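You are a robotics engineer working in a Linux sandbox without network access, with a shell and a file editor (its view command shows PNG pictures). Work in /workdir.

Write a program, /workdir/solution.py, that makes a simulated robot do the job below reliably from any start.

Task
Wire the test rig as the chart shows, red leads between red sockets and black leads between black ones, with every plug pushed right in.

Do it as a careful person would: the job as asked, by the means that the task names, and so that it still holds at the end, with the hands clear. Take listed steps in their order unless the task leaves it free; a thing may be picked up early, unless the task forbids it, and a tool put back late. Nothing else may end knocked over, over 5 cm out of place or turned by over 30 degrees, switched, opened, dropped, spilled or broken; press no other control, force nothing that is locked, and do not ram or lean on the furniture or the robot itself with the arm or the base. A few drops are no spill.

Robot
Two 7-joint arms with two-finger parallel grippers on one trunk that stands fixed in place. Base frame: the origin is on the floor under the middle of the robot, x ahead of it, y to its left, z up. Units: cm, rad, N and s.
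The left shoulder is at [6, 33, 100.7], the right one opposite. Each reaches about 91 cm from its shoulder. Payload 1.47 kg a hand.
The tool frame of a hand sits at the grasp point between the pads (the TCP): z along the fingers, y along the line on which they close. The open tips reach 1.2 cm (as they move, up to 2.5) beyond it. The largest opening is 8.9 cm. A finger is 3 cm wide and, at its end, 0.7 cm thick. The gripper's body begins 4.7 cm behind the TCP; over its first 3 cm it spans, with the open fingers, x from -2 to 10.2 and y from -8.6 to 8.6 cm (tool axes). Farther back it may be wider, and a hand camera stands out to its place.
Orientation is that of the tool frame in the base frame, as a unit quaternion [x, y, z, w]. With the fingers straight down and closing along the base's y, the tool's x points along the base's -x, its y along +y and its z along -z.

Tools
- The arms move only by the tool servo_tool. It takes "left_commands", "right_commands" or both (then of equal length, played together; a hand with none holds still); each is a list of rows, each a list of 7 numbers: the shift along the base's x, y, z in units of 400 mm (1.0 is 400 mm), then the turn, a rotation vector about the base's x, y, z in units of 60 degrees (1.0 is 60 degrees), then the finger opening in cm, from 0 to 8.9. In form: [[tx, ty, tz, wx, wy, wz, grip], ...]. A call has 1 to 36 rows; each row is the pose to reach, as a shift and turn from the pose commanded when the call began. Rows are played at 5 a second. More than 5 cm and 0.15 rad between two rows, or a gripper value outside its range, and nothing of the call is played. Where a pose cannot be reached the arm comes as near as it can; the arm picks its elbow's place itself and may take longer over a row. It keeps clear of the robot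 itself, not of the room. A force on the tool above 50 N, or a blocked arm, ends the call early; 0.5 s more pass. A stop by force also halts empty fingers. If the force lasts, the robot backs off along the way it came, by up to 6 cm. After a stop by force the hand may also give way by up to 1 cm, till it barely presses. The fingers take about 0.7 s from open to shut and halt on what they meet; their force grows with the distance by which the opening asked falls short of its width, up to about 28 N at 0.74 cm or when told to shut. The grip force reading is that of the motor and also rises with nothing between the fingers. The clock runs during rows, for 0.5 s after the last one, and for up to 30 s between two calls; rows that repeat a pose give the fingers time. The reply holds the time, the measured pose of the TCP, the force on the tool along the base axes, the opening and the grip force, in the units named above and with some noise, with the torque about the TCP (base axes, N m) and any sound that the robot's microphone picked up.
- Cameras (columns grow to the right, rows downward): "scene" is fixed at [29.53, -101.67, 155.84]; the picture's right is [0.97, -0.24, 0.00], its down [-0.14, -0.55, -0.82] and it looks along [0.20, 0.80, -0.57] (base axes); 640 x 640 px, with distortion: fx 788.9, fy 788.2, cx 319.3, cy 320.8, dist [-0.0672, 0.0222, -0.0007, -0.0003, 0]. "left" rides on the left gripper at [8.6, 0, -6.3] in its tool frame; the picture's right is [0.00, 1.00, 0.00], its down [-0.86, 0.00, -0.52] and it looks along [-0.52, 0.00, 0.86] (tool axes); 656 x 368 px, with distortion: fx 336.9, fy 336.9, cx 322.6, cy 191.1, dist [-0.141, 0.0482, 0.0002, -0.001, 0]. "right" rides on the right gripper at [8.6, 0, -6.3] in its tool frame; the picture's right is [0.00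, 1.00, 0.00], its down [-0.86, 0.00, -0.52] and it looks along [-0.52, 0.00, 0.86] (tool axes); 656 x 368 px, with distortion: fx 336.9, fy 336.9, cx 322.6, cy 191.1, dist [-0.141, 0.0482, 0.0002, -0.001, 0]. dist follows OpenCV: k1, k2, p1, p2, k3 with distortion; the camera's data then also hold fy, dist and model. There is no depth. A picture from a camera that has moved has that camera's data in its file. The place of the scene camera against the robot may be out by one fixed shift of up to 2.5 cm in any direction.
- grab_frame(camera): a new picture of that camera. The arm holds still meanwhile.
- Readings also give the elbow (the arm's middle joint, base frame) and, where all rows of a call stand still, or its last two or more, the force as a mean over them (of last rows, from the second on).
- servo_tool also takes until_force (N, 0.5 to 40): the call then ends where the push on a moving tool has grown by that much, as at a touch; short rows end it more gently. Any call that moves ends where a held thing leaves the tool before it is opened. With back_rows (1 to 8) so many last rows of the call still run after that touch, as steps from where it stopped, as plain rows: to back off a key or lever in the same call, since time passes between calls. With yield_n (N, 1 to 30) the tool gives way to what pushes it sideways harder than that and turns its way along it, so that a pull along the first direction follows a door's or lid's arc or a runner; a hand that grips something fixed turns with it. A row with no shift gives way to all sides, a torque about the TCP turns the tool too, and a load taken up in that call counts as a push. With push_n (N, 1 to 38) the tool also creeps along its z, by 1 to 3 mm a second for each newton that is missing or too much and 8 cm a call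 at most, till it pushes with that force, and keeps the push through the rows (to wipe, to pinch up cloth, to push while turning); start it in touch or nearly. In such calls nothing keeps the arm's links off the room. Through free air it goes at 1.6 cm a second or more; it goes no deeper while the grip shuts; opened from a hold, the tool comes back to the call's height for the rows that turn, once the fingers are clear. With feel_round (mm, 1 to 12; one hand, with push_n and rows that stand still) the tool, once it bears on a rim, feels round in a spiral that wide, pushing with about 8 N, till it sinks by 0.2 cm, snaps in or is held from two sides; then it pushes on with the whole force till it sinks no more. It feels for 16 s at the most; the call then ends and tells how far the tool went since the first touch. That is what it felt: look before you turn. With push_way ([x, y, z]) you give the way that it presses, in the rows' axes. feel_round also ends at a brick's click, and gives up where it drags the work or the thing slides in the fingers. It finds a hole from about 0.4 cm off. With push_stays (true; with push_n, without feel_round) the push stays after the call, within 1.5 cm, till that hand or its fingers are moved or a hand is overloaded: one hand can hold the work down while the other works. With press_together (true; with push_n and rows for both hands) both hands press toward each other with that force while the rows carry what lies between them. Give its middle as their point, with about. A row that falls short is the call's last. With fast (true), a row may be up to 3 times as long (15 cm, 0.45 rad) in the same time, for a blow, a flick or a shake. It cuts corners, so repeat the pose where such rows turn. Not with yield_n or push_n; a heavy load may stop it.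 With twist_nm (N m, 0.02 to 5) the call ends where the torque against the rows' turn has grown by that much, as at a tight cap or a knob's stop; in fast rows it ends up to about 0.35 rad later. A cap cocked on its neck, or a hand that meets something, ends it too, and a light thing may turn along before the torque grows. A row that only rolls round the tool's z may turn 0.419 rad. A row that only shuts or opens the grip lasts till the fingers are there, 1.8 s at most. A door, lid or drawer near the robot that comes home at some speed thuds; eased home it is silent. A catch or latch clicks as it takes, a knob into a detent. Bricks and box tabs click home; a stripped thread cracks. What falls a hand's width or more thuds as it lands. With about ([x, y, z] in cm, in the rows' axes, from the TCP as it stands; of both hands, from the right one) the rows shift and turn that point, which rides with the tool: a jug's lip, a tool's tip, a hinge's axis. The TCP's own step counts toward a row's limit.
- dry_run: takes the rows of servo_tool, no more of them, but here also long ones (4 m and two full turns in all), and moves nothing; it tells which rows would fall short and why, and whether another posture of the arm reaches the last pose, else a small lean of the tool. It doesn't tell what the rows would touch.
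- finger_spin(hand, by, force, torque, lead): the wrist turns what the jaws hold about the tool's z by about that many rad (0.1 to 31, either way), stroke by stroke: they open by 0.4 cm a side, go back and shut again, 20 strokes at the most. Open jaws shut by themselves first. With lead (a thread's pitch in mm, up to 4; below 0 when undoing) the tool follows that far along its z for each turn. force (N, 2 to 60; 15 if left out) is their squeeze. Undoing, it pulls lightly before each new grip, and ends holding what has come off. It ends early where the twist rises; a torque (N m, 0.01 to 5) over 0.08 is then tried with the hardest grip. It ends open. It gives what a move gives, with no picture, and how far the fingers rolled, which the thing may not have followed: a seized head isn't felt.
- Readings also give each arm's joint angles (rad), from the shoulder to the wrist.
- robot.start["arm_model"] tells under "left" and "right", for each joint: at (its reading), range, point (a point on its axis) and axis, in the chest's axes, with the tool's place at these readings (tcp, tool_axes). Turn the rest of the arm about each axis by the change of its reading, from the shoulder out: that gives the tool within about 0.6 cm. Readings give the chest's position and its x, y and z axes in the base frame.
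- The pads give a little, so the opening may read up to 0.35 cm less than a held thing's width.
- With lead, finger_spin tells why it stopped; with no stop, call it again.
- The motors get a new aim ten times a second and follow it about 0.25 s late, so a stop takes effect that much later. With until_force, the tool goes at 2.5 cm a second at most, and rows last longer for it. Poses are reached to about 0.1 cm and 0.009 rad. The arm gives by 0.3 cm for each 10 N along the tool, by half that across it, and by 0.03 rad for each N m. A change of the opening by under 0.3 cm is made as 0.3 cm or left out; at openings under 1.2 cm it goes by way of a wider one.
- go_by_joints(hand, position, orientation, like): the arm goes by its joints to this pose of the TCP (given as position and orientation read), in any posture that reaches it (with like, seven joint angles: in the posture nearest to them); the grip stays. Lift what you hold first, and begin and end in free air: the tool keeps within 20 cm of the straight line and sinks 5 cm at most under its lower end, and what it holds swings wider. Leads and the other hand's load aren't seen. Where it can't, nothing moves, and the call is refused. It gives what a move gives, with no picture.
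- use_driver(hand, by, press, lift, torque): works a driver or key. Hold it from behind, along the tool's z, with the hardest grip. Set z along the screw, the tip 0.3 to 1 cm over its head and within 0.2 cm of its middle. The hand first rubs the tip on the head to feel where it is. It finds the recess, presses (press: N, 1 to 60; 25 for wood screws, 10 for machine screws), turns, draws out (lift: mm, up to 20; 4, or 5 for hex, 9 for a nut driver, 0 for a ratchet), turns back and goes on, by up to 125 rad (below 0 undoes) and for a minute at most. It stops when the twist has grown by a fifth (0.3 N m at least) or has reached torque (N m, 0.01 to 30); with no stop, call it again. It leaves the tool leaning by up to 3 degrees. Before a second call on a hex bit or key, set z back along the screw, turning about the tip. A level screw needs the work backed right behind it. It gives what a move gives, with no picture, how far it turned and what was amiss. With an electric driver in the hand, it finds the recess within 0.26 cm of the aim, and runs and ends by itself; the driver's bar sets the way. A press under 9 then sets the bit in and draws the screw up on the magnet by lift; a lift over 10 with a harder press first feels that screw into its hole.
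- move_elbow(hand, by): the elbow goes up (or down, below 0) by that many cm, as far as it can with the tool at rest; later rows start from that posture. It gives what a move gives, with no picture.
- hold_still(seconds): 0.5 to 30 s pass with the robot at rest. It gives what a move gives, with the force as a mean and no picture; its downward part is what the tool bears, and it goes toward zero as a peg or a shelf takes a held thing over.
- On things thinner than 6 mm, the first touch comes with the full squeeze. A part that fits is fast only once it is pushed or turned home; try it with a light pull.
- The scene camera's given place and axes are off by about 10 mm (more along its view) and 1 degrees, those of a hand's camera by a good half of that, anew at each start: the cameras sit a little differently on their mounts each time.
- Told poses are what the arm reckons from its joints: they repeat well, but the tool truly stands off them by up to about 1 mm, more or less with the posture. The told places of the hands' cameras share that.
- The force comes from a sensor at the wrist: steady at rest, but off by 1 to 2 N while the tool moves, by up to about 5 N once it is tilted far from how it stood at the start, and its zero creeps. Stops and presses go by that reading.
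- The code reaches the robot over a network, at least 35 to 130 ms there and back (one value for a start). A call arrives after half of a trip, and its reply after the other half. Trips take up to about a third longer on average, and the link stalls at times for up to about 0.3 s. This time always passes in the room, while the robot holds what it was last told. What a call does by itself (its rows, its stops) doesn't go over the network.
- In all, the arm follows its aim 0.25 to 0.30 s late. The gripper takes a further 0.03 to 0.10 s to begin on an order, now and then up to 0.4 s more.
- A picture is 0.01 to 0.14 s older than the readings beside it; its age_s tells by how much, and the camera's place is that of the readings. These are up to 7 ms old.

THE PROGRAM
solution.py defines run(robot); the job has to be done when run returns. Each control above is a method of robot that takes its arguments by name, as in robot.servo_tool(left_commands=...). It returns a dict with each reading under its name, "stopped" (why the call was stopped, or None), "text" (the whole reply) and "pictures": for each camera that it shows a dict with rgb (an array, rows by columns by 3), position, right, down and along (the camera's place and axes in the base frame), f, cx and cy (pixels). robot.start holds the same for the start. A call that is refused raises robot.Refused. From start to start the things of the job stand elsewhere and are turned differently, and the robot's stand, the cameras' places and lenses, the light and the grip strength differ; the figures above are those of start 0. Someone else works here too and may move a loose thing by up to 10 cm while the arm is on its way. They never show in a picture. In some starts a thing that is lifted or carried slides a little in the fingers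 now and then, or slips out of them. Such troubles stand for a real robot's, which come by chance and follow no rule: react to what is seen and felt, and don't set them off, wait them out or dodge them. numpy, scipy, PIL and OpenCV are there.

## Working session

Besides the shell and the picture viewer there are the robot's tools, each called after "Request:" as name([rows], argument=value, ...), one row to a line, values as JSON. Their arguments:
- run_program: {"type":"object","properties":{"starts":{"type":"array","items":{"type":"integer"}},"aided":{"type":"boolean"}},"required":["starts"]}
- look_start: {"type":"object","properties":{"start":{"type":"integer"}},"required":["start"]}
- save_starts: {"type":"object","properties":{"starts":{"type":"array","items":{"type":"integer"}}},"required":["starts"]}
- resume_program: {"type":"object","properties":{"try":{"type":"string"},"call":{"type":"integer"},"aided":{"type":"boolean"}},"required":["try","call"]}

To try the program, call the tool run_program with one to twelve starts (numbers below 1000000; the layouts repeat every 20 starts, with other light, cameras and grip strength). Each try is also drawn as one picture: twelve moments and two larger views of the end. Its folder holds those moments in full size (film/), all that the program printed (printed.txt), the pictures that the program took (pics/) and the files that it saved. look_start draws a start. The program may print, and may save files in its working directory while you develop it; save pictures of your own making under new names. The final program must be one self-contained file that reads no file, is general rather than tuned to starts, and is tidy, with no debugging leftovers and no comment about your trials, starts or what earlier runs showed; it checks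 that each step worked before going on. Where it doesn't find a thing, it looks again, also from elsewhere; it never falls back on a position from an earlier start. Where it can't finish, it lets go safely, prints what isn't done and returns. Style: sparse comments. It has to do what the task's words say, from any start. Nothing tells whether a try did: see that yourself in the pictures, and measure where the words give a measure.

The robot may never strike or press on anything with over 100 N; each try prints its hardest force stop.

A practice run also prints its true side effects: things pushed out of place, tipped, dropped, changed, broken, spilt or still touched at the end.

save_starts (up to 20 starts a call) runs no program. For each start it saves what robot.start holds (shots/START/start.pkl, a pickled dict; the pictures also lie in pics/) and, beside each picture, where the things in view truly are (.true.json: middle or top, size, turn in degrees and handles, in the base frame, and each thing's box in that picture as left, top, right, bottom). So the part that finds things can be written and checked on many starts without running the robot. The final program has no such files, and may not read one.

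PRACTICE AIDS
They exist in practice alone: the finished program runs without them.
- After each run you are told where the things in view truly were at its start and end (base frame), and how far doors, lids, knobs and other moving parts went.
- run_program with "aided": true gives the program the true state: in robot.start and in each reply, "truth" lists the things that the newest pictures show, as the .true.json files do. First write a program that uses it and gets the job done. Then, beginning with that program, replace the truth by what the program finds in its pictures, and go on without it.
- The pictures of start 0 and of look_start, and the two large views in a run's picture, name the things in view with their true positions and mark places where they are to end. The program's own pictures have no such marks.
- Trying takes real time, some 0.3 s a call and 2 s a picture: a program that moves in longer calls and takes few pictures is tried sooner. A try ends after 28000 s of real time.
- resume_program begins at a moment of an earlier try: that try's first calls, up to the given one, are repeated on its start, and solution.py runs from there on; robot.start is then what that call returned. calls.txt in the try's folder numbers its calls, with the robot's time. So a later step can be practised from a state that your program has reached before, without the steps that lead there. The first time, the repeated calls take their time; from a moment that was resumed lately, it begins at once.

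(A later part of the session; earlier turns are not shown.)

```bash
cd /workdir && cat src/30_camera.py src/40_sockets.py src/50_world.py
```

```text
# ---------------------------------------------------------------- pictures

class View:
    """One picture. `mount` is the camera's correction (shift, turn), shared by all its pictures."""

    def __init__(self, picture, mount, hand, opening):
        self.rgb = np.ascontiguousarray(picture["rgb"])
        self.told_p = np.array(picture["position"], float)
        self.told_R = frame(np.array(picture["along"], float), np.array(picture["right"], float))
        self.focal = np.array([picture["f"], picture.get("fy", picture["f"])], float)
        self.centre = np.array([picture["cx"], picture["cy"]], float)
        self.dist = np.array(picture.get("dist", np.zeros(5)), float)
        self.mount, self.hand = mount, hand
        self.place(mount)
        self.free = 1 - self.finger_mask(opening).astype(np.float32)

    def finger_mask(self, opening):
        mask = np.zeros(self.rgb.shape[:2], np.uint8)
        tip = FINGER_TIP - 1.3 * (opening / WIDE) ** 3
        sections = ((tip + 0.15, 0.8), (tip - 0.6, 1.4), (tip - 5, 1.9))
        for side in (-1, 1):
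            corners = np.array([[x, side * (opening / 2 + y), z] for x in (-1.65, 0, 1.65)
                                for z, thick in sections for y in (-0.15, thick)])
            uv = self.project((corners - CAMERA_PLACE) @ CAMERA_AXES @ self.told_R.T + self.told_p)[0]
            cv2.fillConvexPoly(mask, cv2.convexHull(uv[uv[:, 0] > -900].astype(np.int32)), 1)
        return mask

    def place(self, mount):
        self.p = self.told_p + self.told_R @ mount[:3]
        self.R = self.told_R @ turn(mount[3:])

    def project(self, points):
        """Pixels and depths; points out of the lens's field land far outside the picture."""
        c = (points - self.p) @ self.R
        depth = np.maximum(c[..., 2], 1e-3)
        x, y = c[..., 0] / depth, c[..., 1] / depth
        r2 = x * x + y * y
        k1, k2, p1, p2, k3 = self.dist
        gain = 1 + r2 * (k1 + r2 * (k2 + r2 * k3))
        uv = np.stack([x * gain + 2 * p1 * x * y + p2 * (r2 + 2 * x * x),
                       y * gain + p1 * (r2 + 2 * y * y) + 2 * p2 * x * y], -1) * self.focal + self.centre
        return np.where((r2 < 2.5)[..., None], uv, -999.0), depth

    def rays(self, uv):
        K = np.array([[self.focal[0], 0, self.centre[0]], [0, self.focal[1], self.centre[1]], [0, 0, 1]])
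        xy = cv2.undistortPointsIter(np.asarray(uv, float).reshape(-1, 1, 2), K, self.dist, None, None,
                                     (cv2.TERM_CRITERIA_COUNT, 20, 0)).reshape(-1, 2)
        return unit(np.c_[xy, np.ones(len(xy))] @ self.R.T)

    def at_height(self, uv, z):
        rays = self.rays(uv)
        return self.p + rays * ((z - self.p[2]) / rays[:, 2:])

    def inside(self, uv, border=2):
        h, w = self.rgb.shape[:2]
        return (uv > border).all(-1) & (uv[..., 0] < w - 1 - border) & (uv[..., 1] < h - 1 - border)

    def sample(self, image, points):
        return lookup(image, self.project(points)[0])


def lookup(image, uv):
    """Bilinear samples of an image; zero outside it."""
    flat = uv.reshape(-1, 2).astype(np.float32)
    width = 1024
    padded = np.zeros((-(-max(len(flat), 1) // width) * width, 2), np.float32)
    padded[:len(flat)] = flat
    out = cv2.remap(image, padded.reshape(-1, width, 2), None, cv2.INTER_LINEAR)
    return out.reshape((-1,) + image.shape[2:])[:len(flat)].reshape(uv.shape[:-1] + image.shape[2:])


def level_grid(x0, x1, y0, y1, z, cell):
    x, y = np.meshgrid(np.arange(x0, x1, cell), np.arange(y0, y1, cell), indexing="ij")
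    return np.stack([x, y, np.full(x.shape, float(z))], -1)


def triangulate(origins, rays):
    M = np.eye(3) - rays[:, :, None] * rays[:, None, :]
    return np.linalg.solve(M.sum(0) + 1e-9 * np.eye(3), (M @ origins[..., None]).sum(0)[:, 0])


def redness(rgb):
    return (rgb[..., 0] - np.maximum(rgb[..., 1], rgb[..., 2])) / (rgb[..., 0] + rgb[..., 1] + 12)


# ---------------------------------------------------------------- sockets

def fit_disc(view, guess, least=0.6):
    """The pixel at the middle of a socket's disc near `guess`, from its rim; None if unclear."""
    angles = np.linspace(0, 2 * np.pi, 48, endpoint=False)
    spokes = np.c_[np.cos(angles), np.sin(angles), 0 * angles]
    radii = np.arange(0.5, 1.42, 0.02)
    green = np.ascontiguousarray(view.rgb[..., 1]).astype(np.float32)
    centre = np.array(guess, float)
    for _ in range(3):
        uv = view.project(centre + spokes[:, None] * radii[:, None])[0]
        profile = lookup(green, uv)
        slope = ndimage.gaussian_filter1d(profile, 3, axis=1, order=1, mode="nearest")
        peak = slope.argmax(1)
        weight = np.maximum(slope - 0.5 * slope.max(1, keepdims=True), 0)
        weight *= np.abs(np.arange(len(radii)) - peak[:, None]) < 8
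        rim = (weight * radii).sum(1) / (weight.sum(1) + 1e-6)
        rows = np.arange(len(angles))
        inner, outer = profile[rows, np.maximum(peak - 9, 0)], profile[rows, np.minimum(peak + 9, len(radii) - 1)]
        good = view.inside(uv).all(1) & (outer > 1.35 * inner + 6) & (peak > 2) & (peak < len(radii) - 3)
        if good.mean() < least:
            return None
        xy = spokes[good, :2] * rim[good, None]
        fit = least_squares(lambda c: norm(xy - c[:2]) - c[2], [0, 0, SOCKET_R], loss="cauchy", f_scale=0.02)
        centre[:2] += fit.x[:2]
    if (np.abs(fit.fun) < 0.05).sum() < least * len(angles) or abs(fit.x[2] / SOCKET_R - 1) > 0.22:
        return None
    return view.project(centre)[0]


def find_pairs(view, z):
    """Pixels of (red, black) socket pairs, for box tops near height z."""
    cell = 0.12
    grid = level_grid(view.p[0] - 30, view.p[0] + 50, view.p[1] - 45, view.p[1] + 45, z, cell)
    flat = view.sample(view.rgb, grid).astype(np.float32)
    r = np.hypot(*np.mgrid[-11:12, -11:12]) * cell
    pattern = np.clip((r - SOCKET_R) / 0.2 + 0.5, 0, 1).astype(np.float32)
    match = np.pad(cv2.matchTemplate(np.ascontiguousarray(flat[..., 1]), pattern, cv2.TM_CCOEFF_NORMED), 11)
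    found = {colour: [] for colour in COLOURS}
    for i, j in np.argwhere((match > 0.7) & (match == ndimage.maximum_filter(match, 11))):
        patch = flat[i - 11:i + 12, j - 11:j + 12]
        if patch[..., 1].std() < 6:
            continue
        pixel = fit_disc(view, grid[i, j], 0.75)
        if pixel is not None:
            tint = redness(patch[(r > 0.5) & (r < 0.75)].mean(0)) - redness(patch[r > 1.1].mean(0))
            found["red" if tint > 0.17 else "black"].append((pixel, view.at_height(pixel, z)[0]))
    return [np.array([red[0], black[0]]) for red in found["red"] for black in found["black"]
            if abs(norm(red[1] - black[1]) / PAIR_GAP - 1) < 0.2 and unit(red[1] - black[1])[1] > 0.8]


def match_pairs(views, z):
    """Socket pairs seen in at least two views, as (places, sightings), from left to right."""
    groups = []
    for view in views:
        if not hasattr(view, "pairs"):
            view.pairs = find_pairs(view, z)
        for pixels in view.pairs:
            middle = view.at_height(pixels, z).mean(0)
            group = next((g for g in groups if norm(g[0] - middle) < 4.2), None)
            if group is None:
                groups.append((middle, [(view, pixels)]))
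            else:
                group[1].append((view, pixels))
    pairs = []
    for _, seen in groups:
        origins = np.array([view.p for view, _ in seen])
        if norm(origins - origins[0]).max() > 6:
            rays = np.array([view.rays(pixels) for view, pixels in seen])
            places = np.array([triangulate(origins, rays[:, k]) for k in range(2)])
            if abs(places[:, 2].mean() - z) < 5 and abs(norm((places[0] - places[1])[:2]) - PAIR_GAP) < 0.45:
                pairs.append((places, seen))
    return sorted(pairs, key=lambda pair: -pair[0][0, 1])


def adjust(sockets, sightings, mounts):
    """Refine the sockets' places and the hand cameras' mounts together, in place."""
    keys = list(sockets)
    views = list({id(view): view for view, _, _ in sightings}.values())
    seen = [[(keys.index(key), pixel) for v, key, pixel in sightings if v is view] for view in views]
    seen = [(np.array([k for k, _ in s]), np.array([pixel for _, pixel in s])) for s in seen]
    spread = np.tile([0.4, 0.4, 0.5, 0.01, 0.01, 0.01], 2)
    known = np.array([sockets[key] for key in keys])

    def residuals(x):
        places = x[12:].reshape(-1, 3)
        out = [x[:12] / spread * 0.03, (places - known).ravel() * 0.01, (places[::2, 2] - places[1::2, 2])]
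        for view, (index, pixels) in zip(views, seen):
            view.place(x[:6] if view.hand == "left" else x[6:12])
            uv, depth = view.project(places[index])
            out.append(((uv - pixels) * depth[:, None] / view.focal).ravel())
        return np.concatenate(out)

    fit = least_squares(residuals, np.r_[mounts["left"], mounts["right"], known.ravel()],
                        loss="soft_l1", f_scale=0.08, x_scale="jac", max_nfev=40)
    mounts["left"][:], mounts["right"][:] = fit.x[:6], fit.x[6:12]
    sockets.update(zip(keys, fit.x[12:].reshape(-1, 3)))
    return float(np.sqrt(np.mean(residuals(fit.x)[12 + known.size:] ** 2)))


# ---------------------------------------------------------------- the rig and the room

# Each unit: its ports, its top's extent about them (back, front, left, right) and its height.
UNITS = ((PORTS[:1], (10.6, 3.4, 14.3, 5.5), 6.3),
         (PORTS[1:4], (8.6, 3.4, 13.3, 13.5), 5.8),
         (PORTS[4:], (13.6, 3.4, 13.3, 14.6), 7.8))
NOMINAL_BENCH = 74.0


class Unit:
    """One box of the rig. Its frame lies in its top, amid its sockets."""
    CELL, MARGIN = 0.15, 80

    def __init__(self, ports, extent, height, sockets):
        keys = list(itertools.product(ports, COLOURS))
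        places = np.array([sockets[key] for key in keys])
        back, front, left, right = extent
        self.low, self.high = np.array([-front, -right, -height]), np.array([back, left, 0.0])
        side = places[0] - places[-1]
        self.put(places.mean(0), np.arctan2(-side[0], side[1]))
        self.local = dict(zip(keys, (places - self.middle) @ self.axes * [1, 1, 0]))
        self.pattern = None

    def put(self, middle, yaw):
        self.middle, self.yaw, self.axes = middle, yaw, turn(yaw * UP)

    def sockets(self):
        return {key: self.middle + self.axes @ place for key, place in self.local.items()}

    def top_view(self, views):
        """The fine detail in the plane of the top, seen from straight above."""
        rim = self.CELL * self.MARGIN
        grid = level_grid(self.low[0] - rim, self.high[0] + rim, self.low[1] - rim, self.high[1] + rim, 0, self.CELL)
        points = self.middle + grid @ self.axes.T
        total, weight = np.zeros((2,) + grid.shape[:2], np.float32)
        for view in views:
            seen = (view.sample(view.free, points) > 0.99).astype(np.float32)
            level = np.log(view.sample(view.rgb[..., 1].astype(np.float32), points) + 20)
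            around = cv2.GaussianBlur(level * seen, (0, 0), 4) / (cv2.GaussianBlur(seen, (0, 0), 4) + 1e-4)
            seen *= (30 / np.maximum(norm(points - view.p), 20)) ** 4
            total += seen * np.clip(cv2.GaussianBlur(level, (0, 0), 0.7) - around, -0.4, 0.4)
            weight += seen
        return total / (weight + 0.05)

    def learn(self, views):
        self.pattern = self.top_view(views)[self.MARGIN:-self.MARGIN, self.MARGIN:-self.MARGIN].copy()

    def track(self, views):
        """Find the top's print again; True if the unit has moved."""
        image, m = self.top_view(views), self.MARGIN
        image += np.random.default_rng(0).normal(0, 0.01, image.shape).astype(np.float32)
        pivot = tuple(float(m - self.low[k] / self.CELL) for k in (1, 0))

        def match(angle):
            turned = cv2.warpAffine(image, cv2.getRotationMatrix2D(pivot, -np.degrees(angle), 1), image.shape[::-1])
            return cv2.matchTemplate(turned, self.pattern, cv2.TM_CCOEFF_NORMED)

        angle = max(np.arange(-0.54, 0.55, 0.03), key=lambda a: match(a).max())
        angle = max(angle + np.arange(-0.024, 0.025, 0.006), key=lambda a: match(a).max())
        scores, here = match(angle), match(0)[m - 1:m + 2, m - 1:m + 2].max()
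        shift = np.r_[np.array(np.unravel_index(scores.argmax(), scores.shape)) - m, 0] * self.CELL
        dev("track", self, scores.max(), here, shift, angle)
        if scores.max() < max(0.42, here + 0.25):
            return False
        self.put(self.middle + turn((self.yaw + angle) * UP) @ shift, self.yaw + angle)
        return True


class World:
    def __init__(self):
        self.bench, self.wall, self.row = NOMINAL_BENCH, 200.0, 55.0
        self.chart_x, self.front = 200.0, 0.0
        self.units, self.sockets, self.filled = [], {}, set()
        self.arches = np.zeros((0, 3))

    def set_rig(self, sockets, views):
        self.units = [Unit(*shape, sockets) for shape in UNITS]
        for box in self.units:
            box.learn(views)
            self.sockets.update(box.sockets())
        self.bench = float(np.mean([box.middle[2] + box.low[2] for box in self.units]))
        self.row = self.units[1].middle[0]
        self.chart_x, self.front = self.row + 12, self.row - 21

    def track(self, views, units):
        """Follow those of the units that have moved; True if there are any."""
        moved = [box for box in units if box.track(views)]
        for box in moved:
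            self.sockets.update(box.sockets())
        return bool(moved)

    def unit_of(self, key):
        return next(box for box in self.units if key in box.local)

    @property
    def plugged(self):
        return [self.sockets[key] for key in sorted(self.filled)]

    def rig_distance(self, points):
        d = np.full(points.shape[:-1], 99.0)
        for box in self.units:
            d = np.minimum(d, box_distance((points - box.middle) @ box.axes, box.low, box.high))
        return d

    def bench_distance(self, points):
        return np.maximum(points[..., 2] - self.bench, self.row - 27 - points[..., 0])

    def upright_distance(self, points):
        """To the wall, the chart, the robot's mast and the seated plugs."""
        x, y, z = points[..., 0], points[..., 1], points[..., 2]
        chart = np.maximum(0.9 * (self.chart_x - x) + 0.4 * (z - self.bench), z - self.bench - 32)
        d = np.minimum(np.minimum(self.wall - y, np.hypot(x + 9, y) - 4), chart)
        for place in self.plugged:
            d = np.minimum(d, segment_distance(points, place, place + 4 * UP) - BARREL_R)
        return d

    def cord_distance(self, points):
        """To the cords that stand up from the sockets."""
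        rising = [place + z * UP for place in self.plugged for z in (4, 7)]
        if not rising:
            return np.full(points.shape[:-1], 20.0)
        return np.minimum(cKDTree(np.r_[self.arches, rising]).query(points, distance_upper_bound=20)[0], 20)

    def dark_sides(self, view):
        """The pixels that show the black sides of the amplifier and the crossover."""
        mask = np.zeros(view.rgb.shape[:2], np.uint8)
        steps = np.linspace(0, 1, 12)[:, None]
        for box in self.units[:2]:
            (x0, y0, z0), (x1, y1, _) = box.low, box.high
            rim = box.middle + np.array([[x0, y0, 0], [x0, y1, 0], [x1, y1, 0], [x1, y0, 0]]) @ box.axes.T
            for a, b in zip(rim, np.roll(rim, -1, 0)):
                if np.dot(np.cross(UP, b - a), view.p - a) > -3:
                    top = a + steps * (b - a)
                    uv = view.project(np.array([top, top + z0 * UP]))[0]
                    for i in range(len(steps) - 1):
                        quad = np.r_[uv[0, i:i + 2], uv[1, i:i + 2][::-1]]
                        if quad.min() > -900:
                            cv2.fillPoly(mask, [quad.round().astype(np.int32)], 1)
        return mask

    def hidden(self, eye, points):
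        """Whether a unit stands between the eye and each point."""
        out = np.zeros(points.shape[:-1], bool)
        for box in self.units:
            o, d = (eye - box.middle) @ box.axes, (points - eye) @ box.axes
            d = np.where(np.abs(d) < 1e-6, 1e-6, d)
            t0, t1 = (box.low - o) / d, (box.high - 0.25 - o) / d
            enter = np.minimum(t0, t1).max(-1)
            out |= (enter < np.maximum(t0, t1).min(-1)) & (enter > 0) & (enter < 1)
        return out


def find_wall(views, world):
    """Where the bench's wood gives way to the wall at its left end."""
    out = world.sockets["OUT", "red"]
    cell, start = 0.25, out[1] + 8
    grid = level_grid(out[0] - 21, out[0] - 7, start, start + 24, world.bench, cell)
    edges = []
    for view in views:
        seen = view.sample(view.free, grid) > 0.99
        rgb = view.sample(view.rgb, grid).astype(float) + 8
        warmth = np.ma.median(np.ma.array(np.log(rgb[..., 0] / rgb[..., 2]), mask=~seen), 0).filled(0)
        steps = [(np.median(warmth[i - 10:i]) - np.median(warmth[i:i + 10]) + warmth[i - 1] - warmth[i + 1])
                 * (seen[:, i - 10:i + 10].mean(0).min() > 0.4) for i in range(10, len(warmth) - 10)]
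        if max(steps) > 0.15:
            edges.append(start + cell * (10 + int(np.argmax(steps))))
    return float(np.median(edges)) if edges else None
```

```bash
cd /workdir && cat src/55_leads.py src/57_pairing.py
```

```text
# ---------------------------------------------------------------- plugs and leads

CORD_LENGTH, CORD_STEP = 40.0, 0.8


class Plug:
    def __init__(self, colour, centre, axis, score=1.0):
        self.colour, self.centre, self.axis, self.score = colour, centre, axis, score
        self.port, self.mate, self.surety, self.cord, self.under = None, None, 0.0, None, set()

    @property
    def tail(self):
        return self.centre - self.axis * (BARREL_L / 2 + SLEEVE_L)

    @property
    def tip(self):
        return self.centre + self.axis * (BARREL_L / 2 + PIN_L)


def disc(radius):
    size = 2 * int(round(radius)) + 1
    return cv2.getStructuringElement(cv2.MORPH_ELLIPSE, (size, size))


def add_maps(view, world):
    """How red, black and golden each pixel is, and where each colour could be told at all."""
    if hasattr(view, "cord_map"):
        return
    rgb = cv2.GaussianBlur(view.rgb.astype(np.float32), (0, 0), 0.7)
    scale = view.scale = view.focal[0] * abs(view.R[2, 2]) ** 0.5 / (view.p[2] - world.bench - 1)
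    tint = redness(rgb)
    red = np.clip((tint - np.clip(np.median(tint), 0, 0.12) - 0.08) / 0.24, 0, 1)
    level = np.log(rgb.max(-1) + 10)
    around = cv2.morphologyEx(cv2.GaussianBlur(level, (0, 0), 1), cv2.MORPH_CLOSE, disc(1.5 * scale))
    not_red = 1 - np.clip(2 * red, 0, 1)
    black = np.clip((around - level - 0.15) / 0.6, 0, 1) * not_red
    matt = cv2.morphologyEx(level, cv2.MORPH_OPEN, disc(max(1, 0.17 * scale)))
    solid = np.clip((around - matt - 0.2) / 0.45, 0, 1) * not_red
    yellow = (rgb[..., 1] - rgb[..., 2]) / (rgb[..., 1] + rgb[..., 2] + 16)
    gold = np.clip((yellow - cv2.morphologyEx(yellow, cv2.MORPH_OPEN, disc(0.6 * scale)) - 0.03) / 0.12, 0, 1)
    lit = np.clip((around - np.percentile(around, 60) + 1.15) / 0.3, 0, 1).astype(np.float32)
    lit = cv2.erode(lit, disc(0.15 * scale))
    view.cord_map = {"red": cv2.GaussianBlur(red, (0, 0), 0.09 * scale),
                     "black": cv2.GaussianBlur(black, (0, 0), 0.09 * scale)}
    view.plug_map = {"red": cv2.GaussianBlur(np.clip(1.3 * red, 0, 1), (0, 0), 0.07 * scale),
                     "black": cv2.GaussianBlur(solid, (0, 0), 0.07 * scale)}
    view.thick_map = {c: cv2.GaussianBlur(view.plug_map[c], (0, 0), 0.45 * scale) for c in COLOURS}
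    view.gold_map = cv2.GaussianBlur(gold * not_red, (0, 0), 0.08 * scale)
    clear = 1 - cv2.dilate(world.dark_sides(view), disc(0.2 * scale)).astype(np.float32)
    view.open_map = {"red": view.free, "black": view.free * clear * np.maximum(lit, np.clip(2 * black, 0, 1))}


def visibility(view, world, colour, points):
    return view.sample(view.open_map[colour], points) * ~world.hidden(view.p, points)


def plug_fit(view, colour, centres, axes, band):
    """How well plugs at these poses explain the picture, about 1 at best."""
    ray = unit(centres - view.p)
    slant = np.abs((ray * axes).sum(-1, keepdims=True))
    side = unit(np.cross(ray, axes))
    along = np.cross(side, ray)
    upright = np.sqrt(1 - np.minimum(slant, 1) ** 2)
    half = BARREL_L / 2 * upright
    end = half + 0.75 * BARREL_R * slant
    one = np.ones_like(half)

    def mean(image, u, w):
        return view.sample(image, centres[:, None] + u[..., None] * along[:, None]
                           + (w * one)[..., None] * side[:, None]).mean(1)

    image = view.plug_map[colour]
    flank_u, flank_w = half * np.repeat([-0.85, -0.4, 0, 0.4, 0.85], 2), np.tile([-1, 1], 5)
    flanks = mean(image, flank_u, flank_w * (BARREL_R - band)) - mean(image, flank_u, flank_w * (BARREL_R + band))
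    nose_w, back_w = np.array([-0.4, 0.4]), np.array([-0.5, 0.5])
    nose = mean(image, np.tile(end - band, 2), nose_w) - mean(image, np.tile(end + band, 2), nose_w * 1.15)
    back = mean(image, np.tile(band - end, 2), back_w) - mean(image, np.tile(-end - band, 2), back_w * 1.2)
    sleeve = mean(image, -half - upright * np.array([0.5, 1.0, 1.5]), np.zeros(3))
    pin_u = half + upright * np.array([0.5, 0.8, 1.1, 1.4])
    pin = mean(view.gold_map, pin_u, np.zeros(4)) - 0.4 * mean(image, pin_u, np.zeros(4))
    return 0.45 * flanks + 0.15 * nose + 0.1 * back + 0.12 * sleeve + 0.25 * pin


def fit_plug(views, world, colour, centre, axis=None, reach=0.5):
    """The plug that best explains the views near a place; None if too few of them see it."""
    ring = centre + np.r_[np.zeros((1, 3)), 1.2 * np.eye(3)[:2], -1.2 * np.eye(3)[:2]]
    weights = np.array([visibility(view, world, colour, ring).mean() ** 2 * view.scale ** 0.5 for view in views])
    order = [i for i in np.argsort(-weights)[:5] if weights[i] > 0.3 * views[i].scale ** 0.5]
    if len(order) < 2:
        return None
    random = np.random.default_rng(1)

    def score(C, A, band):
        fits = np.array([plug_fit(views[i], colour, C, A, band) for i in order])
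        sunk = np.maximum(world.bench + 0.5 - C[:, 2] + 1.2 * np.abs(A[:, 2]), 0)
        return weights[order] @ fits / weights[order].sum() - 0.3 * sunk - 0.02 * np.abs(A[:, 2])

    count = 700
    C = centre + random.normal(size=(count, 3)) * reach * [0.6, 0.6, 0.5]
    A = unit(random.normal(size=(count, 3)) * [1, 1, 0.6] if axis is None
             else axis + 0.25 * random.normal(size=(count, 3)))
    for spread, band in ((0.3, 0.3), (0.22, 0.28), (0.16, 0.25), (0.12, 0.22), (0.08, 0.2), (0.05, 0.2), (0.035, 0.2)):
        best = np.argsort(-score(C, A, band))[:24 if spread > 0.1 else 10]
        pick = np.r_[best, random.choice(best, 240)]
        noise = random.normal(size=(2, len(pick), 3)) * (np.arange(len(pick)) >= len(best))[:, None]
        C, A = C[pick] + spread * noise[0], unit(A[pick] + 0.7 * spread * noise[1])
    scores = score(C, A, 0.2)
    best = np.argsort(-scores)[:20]
    best = best[A[best] @ A[best[0]] > 0.9]
    return Plug(colour, C[best].mean(0), unit(A[best].mean(0)), float(scores.max()))


def find_plugs(views, world, colour):
    """Loose plugs of one colour, the clearest first."""
    row = np.array(list(world.sockets.values()))
    heights = world.bench + np.arange(0.6, 13, 0.3)
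    seeds = []
    for view in views:
        thick = view.thick_map[colour] * view.open_map[colour]
        peaks = np.argwhere((thick > 0.52) & (thick == ndimage.maximum_filter(thick, int(1.5 * view.scale))))
        if not len(peaks):
            continue
        rays = view.rays(peaks[:, ::-1])
        rays = rays[rays[:, 2] < -0.4]
        points = view.p + rays[:, None] * ((heights - view.p[2]) / rays[:, 2:])[..., None]
        others = [v for v in views if v is not view]
        seen = np.array([visibility(v, world, colour, points) for v in others])
        value = np.array([v.sample(v.thick_map[colour], points) for v in others])
        agree = (seen * value).sum(0) / (seen.sum(0) + 0.25) - 0.004 * (heights - world.bench)
        x, y, gap = points[..., 0], points[..., 1], world.rig_distance(points)
        agree[(gap < 0.35) | ((gap > 9) & (heights > world.bench + 4)) | (y > world.wall - 1)
              | (y < row[:, 1].min() - 16) | (x > world.chart_x - 2) | (x < world.front - 7)] = 0
        seeds += [(agree[i].max(), points[i, agree[i].argmax()]) for i in range(len(points))]
    tried, plugs = [], []
    for strength, place in sorted(seeds, key=lambda seed: -seed[0]):
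        near_socket = (norm((row - place)[:, :2]) < 1.1) & (place[2] - row[:, 2] < 0.5)
        seated = any(segment_distance(place, s, s + 3.5 * UP) < 1.3 for s in world.plugged)
        if strength < 0.42 or near_socket.any() or seated or any(norm(place - p) < 1.1 for p in tried):
            continue
        tried.append(place)
        plug = fit_plug(views, world, colour, place)
        if plug and plug.score > 0.5 and not any(norm(plug.centre - s - 1.4 * UP) < 1.3 for s in world.plugged):
            plugs.append(plug)
    kept = []
    for plug in sorted(plugs, key=lambda p: -p.score):
        if all(segment_distance(plug.centre, k.tail, k.tip) > 1.05 for k in kept):
            kept.append(plug)
    return kept


def trace(views, world, start, ends, width=160):
    """Follow the cord from a plug. Returns the best (score, path) to each end reached, and the best open path."""
    colour, shortest = start.colour, CORD_LENGTH - (9 if start.port else 4)
    cone = np.array([(0, 0)] + [(a, b + a * 9) for a in (0.11, 0.25, 0.45, 0.8)
                                for b in np.arange(8) * np.pi / 4])
    bend, spin = cone.T
    paths, heads, totals = start.tail[None, None], -start.axis[None], np.zeros(1)
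    arrivals, open_best = {}, (-np.inf, None)
    for n in range(1, int((CORD_LENGTH + 3.5) / CORD_STEP) + 1):
        u, v = across(heads)
        ways = (heads[:, None] * np.cos(bend)[:, None] + np.sin(bend)[:, None]
                * (u[:, None] * np.cos(spin)[:, None] + v[:, None] * np.sin(spin)[:, None]))
        points = paths[:, -1, None] + CORD_STEP * ways
        seen = np.array([visibility(view, world, colour, points) for view in views])
        value = np.array([view.sample(view.cord_map[colour], points) for view in views])
        gain = ((seen * value).sum(0) + 0.1) / (seen.sum(0) + 0.3) - 0.45
        buried = np.maximum(0.12 - np.minimum(points[..., 2] - world.bench + 3 * (points[..., 0] < world.front),
                                              world.rig_distance(points)), 0)
        # A cord turns in a tight hairpin over a seated plug.
        stiffness = np.full((len(paths), 1), 1.6)
        for place in world.plugged:
            stiffness[norm(paths[:, -1] - place - 6.5 * UP) < 3.5] = 0.5
        score = totals[:, None] + gain - stiffness * bend ** 2 - 2 * buried - 0.5 * (points[..., 2] > world.bench + 19)
        order = np.argsort(-score.ravel())[:8 * width]
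        parent, child = np.divmod(order, len(cone))
        points, ways, score = points[parent, child], ways[parent, child], score[parent, child]
        if n > 4:
            earlier = paths[parent, :-3]
            gaps = norm(earlier - points[:, None])
            nearest = gaps.argmin(1)
            tangent = unit(paths[parent, nearest + 1] - paths[parent, nearest])
            score = score - 0.9 * (gaps.min(1) < 0.55) * (np.abs((tangent * ways).sum(1)) > 0.85)
        order = np.argsort(-score)
        cells = np.c_[np.round(points[order] / [0.25, 0.25, 0.35]), np.round(ways[order] * 2.5)]
        order = order[np.sort(np.unique(cells, axis=0, return_index=True)[1])]
        # No one place may fill the beam, or a fork's other branch is lost.
        zone = np.unique(np.round(points[order] / 2.0), axis=0, return_inverse=True)[1].ravel()
        rank = np.array([np.cumsum(zone == z) * (zone == z) for z in range(zone.max() + 1)]).sum(0)
        order = order[rank <= 28][:width]
        paths = np.concatenate([paths[parent[order]], points[order, None]], 1)
        heads, totals = ways[order], score[order]
        if totals[0] > open_best[0]:
            open_best = (totals[0], paths[0])
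        if n * CORD_STEP >= shortest:
            for end in ends:
                miss = norm(paths[:, -1] - end.tail)
                fit = np.where((miss < 1.1) & (heads @ end.axis > 0.5), totals / n - 0.02 * miss, -np.inf)
                if fit.max() > arrivals.get(end, (-np.inf,))[0]:
                    arrivals[end] = (float(fit.max()), paths[fit.argmax()])
    return arrivals, open_best[1]


def support(views, world, colour, path):
    """The share of a cord's path that the views bear out, of what they can see of it."""
    seen = np.array([visibility(view, world, colour, path) for view in views])
    value = np.array([view.sample(view.cord_map[colour], path) for view in views])
    clear = seen.sum(0) > 1.5
    return float(np.mean((seen * value).sum(0)[clear] / seen.sum(0)[clear] > 0.3)) if clear.sum() > 3 else 1.0


def best_pairs(ends, weights):
    """The pairing of some of the ends with the greatest total weight."""
    if len(ends) < 2:
        return 0.0, []
    first, rest = ends[0], ends[1:]
    best = best_pairs(rest, weights)
    for other in rest:
        weight = weights.get(frozenset((first, other)), 0)
        if weight > 0:
            total, pairs = best_pairs([end for end in rest if end is not other], weights)
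            if total + weight > best[0]:
                best = (total + weight, pairs + [(first, other)])
    return best


def lies_over(views, world, red, black):
    """Where two cords cross on the bench: above 0 if the red one is on top, below 0 if the black one is."""
    fine = [np.array([np.interp(np.arange(0, len(cord) - 1, 0.125), np.arange(len(cord)), column)
                      for column in cord.T]).T for cord in (red, black)]
    gaps = cKDTree(fine[1][:, :2]).query(fine[0][:, :2])[0]
    votes = 0
    for i in np.flatnonzero((gaps < 0.15) & (gaps == ndimage.minimum_filter1d(gaps, 25))):
        piece = fine[0][max(i - 14, 0):i + 15]
        side = unit(np.cross(piece[-1] - piece[0], UP))
        band = piece[:, None] + np.linspace(-0.35, 0.35, 7)[:, None] * side
        dips = []
        for view in views:
            if visibility(view, world, "red", piece).min() > 0.9:
                rgb = view.sample(view.rgb, band).astype(float)
                glow = (rgb[..., 0] - rgb[..., 1]).max(1)
                dips.append(glow.min() / max(np.percentile(glow, 70), 1))
        if dips:
            dev("crossing", piece[len(piece) // 2], np.array(dips))
            votes += 1 if np.median(dips) > 0.6 else -1
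    return votes


class Leads:
    """What is known of the plugs of one colour, and of which two share a cord."""

    def __init__(self, colour, world):
        self.colour, self.world = colour, world
        self.loose, self.seated = [], {}

    def open_ends(self):
        return [plug for port, plug in self.seated.items() if PARTNER[port] not in self.seated]

    def free_leads(self):
        """The plugs of each lead that has no end in a socket."""
        groups = []
        for plug in self.loose:
            if plug.mate is None:
                groups.append([plug])
            elif plug.mate.port is None and [plug.mate, plug] not in groups:
                groups.append([plug, plug.mate])
        return groups

    def seat(self, plug, port):
        self.loose.remove(plug)
        plug.port, plug.cord, self.seated[port] = port, None, plug
        self.world.filled.add((port, self.colour))

    def unseat(self, plug):
        self.world.filled.remove((plug.port, self.colour))
        del self.seated[plug.port]
        plug.port = None
        self.loose.append(plug)

    def in_sight(self, views, point):
        return sum(visibility(view, self.world, self.colour, point[None])[0] for view in views) > 1.5

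    def is_empty(self, views, socket):
        """Whether at least two slanting views agree that no plug stands in a socket."""
        barrel = socket + np.outer([1.8, 2.2, 2.6], UP)
        values = [view.sample(view.plug_map[self.colour], barrel).mean() for view in views
                  if unit(view.p - socket)[2] < 0.9 and norm(view.p - socket) < 48
                  and view.sample(view.free, barrel).min() > 0.99]
        return len(values) >= 2 and max(values) < 0.2

    def update(self, views):
        for port, plug in list(self.seated.items()):
            socket = self.world.sockets[port, self.colour]
            plug.centre, plug.axis = socket + BARREL_L / 2 * UP, -UP
            if self.is_empty(views, socket):
                print(f"The {self.colour} plug is no longer in {port}.")
                self.unseat(plug)
        most = len(PORTS) + 3 - len(self.seated)
        fresh = [plug for plug in find_plugs(views, self.world, self.colour) if plug.score > 0.55][:most]
        kept = []
        for old in self.loose:
            same = [new for new in fresh if norm(new.centre - old.centre) < 1.2 and new.axis @ old.axis > 0.85]
            sight = sum(visibility(view, self.world, self.colour, np.array([old.tail, old.tip])).min() > 0.9
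                        and norm(view.p - old.centre) < 46 for view in views)
            if same:
                fresh.remove(same[0])
                if sight >= 2 or same[0].score > old.score:
                    old.centre, old.axis, old.score = same[0].centre, same[0].axis, same[0].score
            if same or sight < 2:
                kept.append(old)
        self.loose = sorted(kept + fresh, key=lambda plug: -plug.score)[:most]
        self.pair(views, fresh)
        for a, b in CHART:
            if a in self.seated and b in self.seated:
                self.follow_arch(views, self.seated[a], self.seated[b])

    def follow_arch(self, views, a, b):
        """Trace the cord of a finished lead, from both ends where it can't be followed all the way."""
        ends = [end for end in (a, b) if self.in_sight(views, end.tail)]
        if all(end.cord is not None and support(views, self.world, self.colour, end.cord) > 0.8 for end in ends):
            return
        for end in ends:
            other = b if end is a else a
            arrivals, end.cord = trace(views, self.world, end, [other] + self.loose)
            dev("arch", end, other, arrivals)
            if other in arrivals:
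                end.cord, other.cord = arrivals[other][1], arrivals[other][1][::-1]
                return

    def pair(self, views, fresh):
        ends = self.open_ends() + self.loose
        weights, cords = {}, {}
        for a, b in itertools.combinations(ends, 2):
            gap = norm(a.tail - b.tail)
            if gap < CORD_LENGTH + 3 and not (a.port and b.port):
                weight = sum(np.clip((plug.score - 0.65) * 5, -0.6, 0.4) for plug in (a, b))
                weight += 0.8 * (gap < 6.5 and a.axis @ b.axis > 0.8) + 0.5 * (a.mate is b) * min(a.surety, 4)
                weights[frozenset((a, b))] = weight + 0.6 * (b in fresh and a.mate is not None and a.mate not in ends)
        for plug in ends:
            if plug.cord is not None and plug.mate in ends and support(views, self.world, self.colour, plug.cord) > 0.8:
                continue
            if not self.in_sight(views, plug.tail):
                continue
            arrivals, cords[plug] = trace(views, self.world, plug, [end for end in ends if end is not plug])
            for end, (fit, path) in arrivals.items():
                if fit > 0.12 and frozenset((plug, end)) in weights:
                    weights[frozenset((plug, end))] += 1.5 + 3 * fit
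                    cords[plug, end] = path
        total, pairs = best_pairs(ends, weights)
        for plug in ends:
            plug.mate, plug.surety, plug.cord = None, 0.0, cords.get(plug, plug.cord)
        for a, b in pairs:
            a.mate, b.mate = b, a
            a.surety = b.surety = total - best_pairs(ends, {**weights, frozenset((a, b)): 0})[0]
            for one, other in ((a, b), (b, a)):
                if (one, other) in cords:
                    one.cord, other.cord = cords[one, other], cords[one, other][::-1]
        self.loose = [plug for plug in self.loose if plug.mate is not None or plug.score > 0.66]


# ---------------------------------------------------------------- the held plug

def fit_held(view, pose, centre, axis):
    """The held plug's centre and axis in the tool frame, from the edges seen between the fingers.

    Its distance from the camera can't be seen and is kept. Also returns how clear the edges were.
    """
    p, R = pose
    image = np.log(cv2.GaussianBlur(view.rgb.astype(np.float32), (0, 0), 0.6) + 12)
    eye, side = (view.p - p) @ R, np.eye(3)[1]
    tip = centre + axis * (BARREL_L / 2 + PIN_L)
    ray = unit(tip - eye)
    down = np.cross(ray, side)

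    def edges(shift, tilt, lateral):
        a = turn(tilt[:, None] * side) @ axis
        c = tip + shift[:, None] * down + lateral[:, None] * side - a * (BARREL_L / 2 + PIN_L)
        near = np.cross(a, side)

        def contrast(along, rims, across_way):
            """Rims are (toward the camera, sideways); across_way is (down, sideways) for each."""
            rims, across_way = np.array(rims), np.array(across_way)
            points = (c + along * a)[:, None] + rims[:, :1] * near[:, None] + rims[:, 1:] * side
            gap = 0.045 * (across_way[:, :1] * down + across_way[:, 1:] * side)
            step = view.sample(image, p + (points + gap) @ R.T) - view.sample(image, p + (points - gap) @ R.T)
            return step.mean(1)

        def arc(radius, angles):
            return ([[radius * np.cos(t), radius * np.sin(t)] for t in angles],
                    [[np.cos(t), 0.85 * np.sin(t)] for t in angles])

        front = contrast(BARREL_L / 2, *arc(BARREL_R, (-0.9, -0.7, -0.5, 0.5, 0.7, 0.9)))
        rear = contrast(-BARREL_L / 2, *arc(BARREL_R, (-0.7, -0.45, -0.2, 0, 0.2, 0.45, 0.7)))
        pin = contrast(BARREL_L / 2 + PIN_L - 0.1, *arc(PIN_R - 0.03, (-1.5, -0.9, -0.3, 0.3, 0.9, 1.5)))
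        clear = np.sqrt(np.maximum(np.c_[front[:, 1:].mean(1), -rear[:, 0], pin[:, 2]], 0))
        return clear.sum(1) - 1.0 * tilt ** 2 - 0.15 * shift ** 2 - 2 * lateral ** 2, c, a, clear

    best = np.zeros(3)
    for spans, counts in (((0.9, 0.36, 0.12), (61, 25, 3)), ((0.05, 0.04, 0.08), (9, 9, 9))):
        grid = np.meshgrid(*[middle + np.linspace(-s, s, n) for middle, s, n in zip(best, spans, counts)])
        grid = np.array([g.ravel() for g in grid])
        score, centres, axes, clear = edges(*grid)
        i = int(score.argmax())
        best = grid[:, i]
    return centres[i], axes[i], clear[i]


def find_hole(view, socket, reach=0.6):
    """The socket's hole, a dark spot in a bright ring, near where it should be; and how clear it is."""
    level = np.log(view.rgb[..., 1].astype(np.float32) + 12)
    grid = level_grid(-reach, reach, -reach, reach, 0, 0.025).reshape(-1, 3) + socket
    spokes = np.array([heading(t) for t in np.arange(12) * np.pi / 6])
    hole, ring, cap = (view.sample(level, grid[:, None] + r * spokes) for r in (0.1, 0.28, 0.48))
    score = np.sort(ring - 0.7 * hole - 0.3 * cap, 1)[:, :9].mean(1)
    return grid[score.argmax()], float(score.max())
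```

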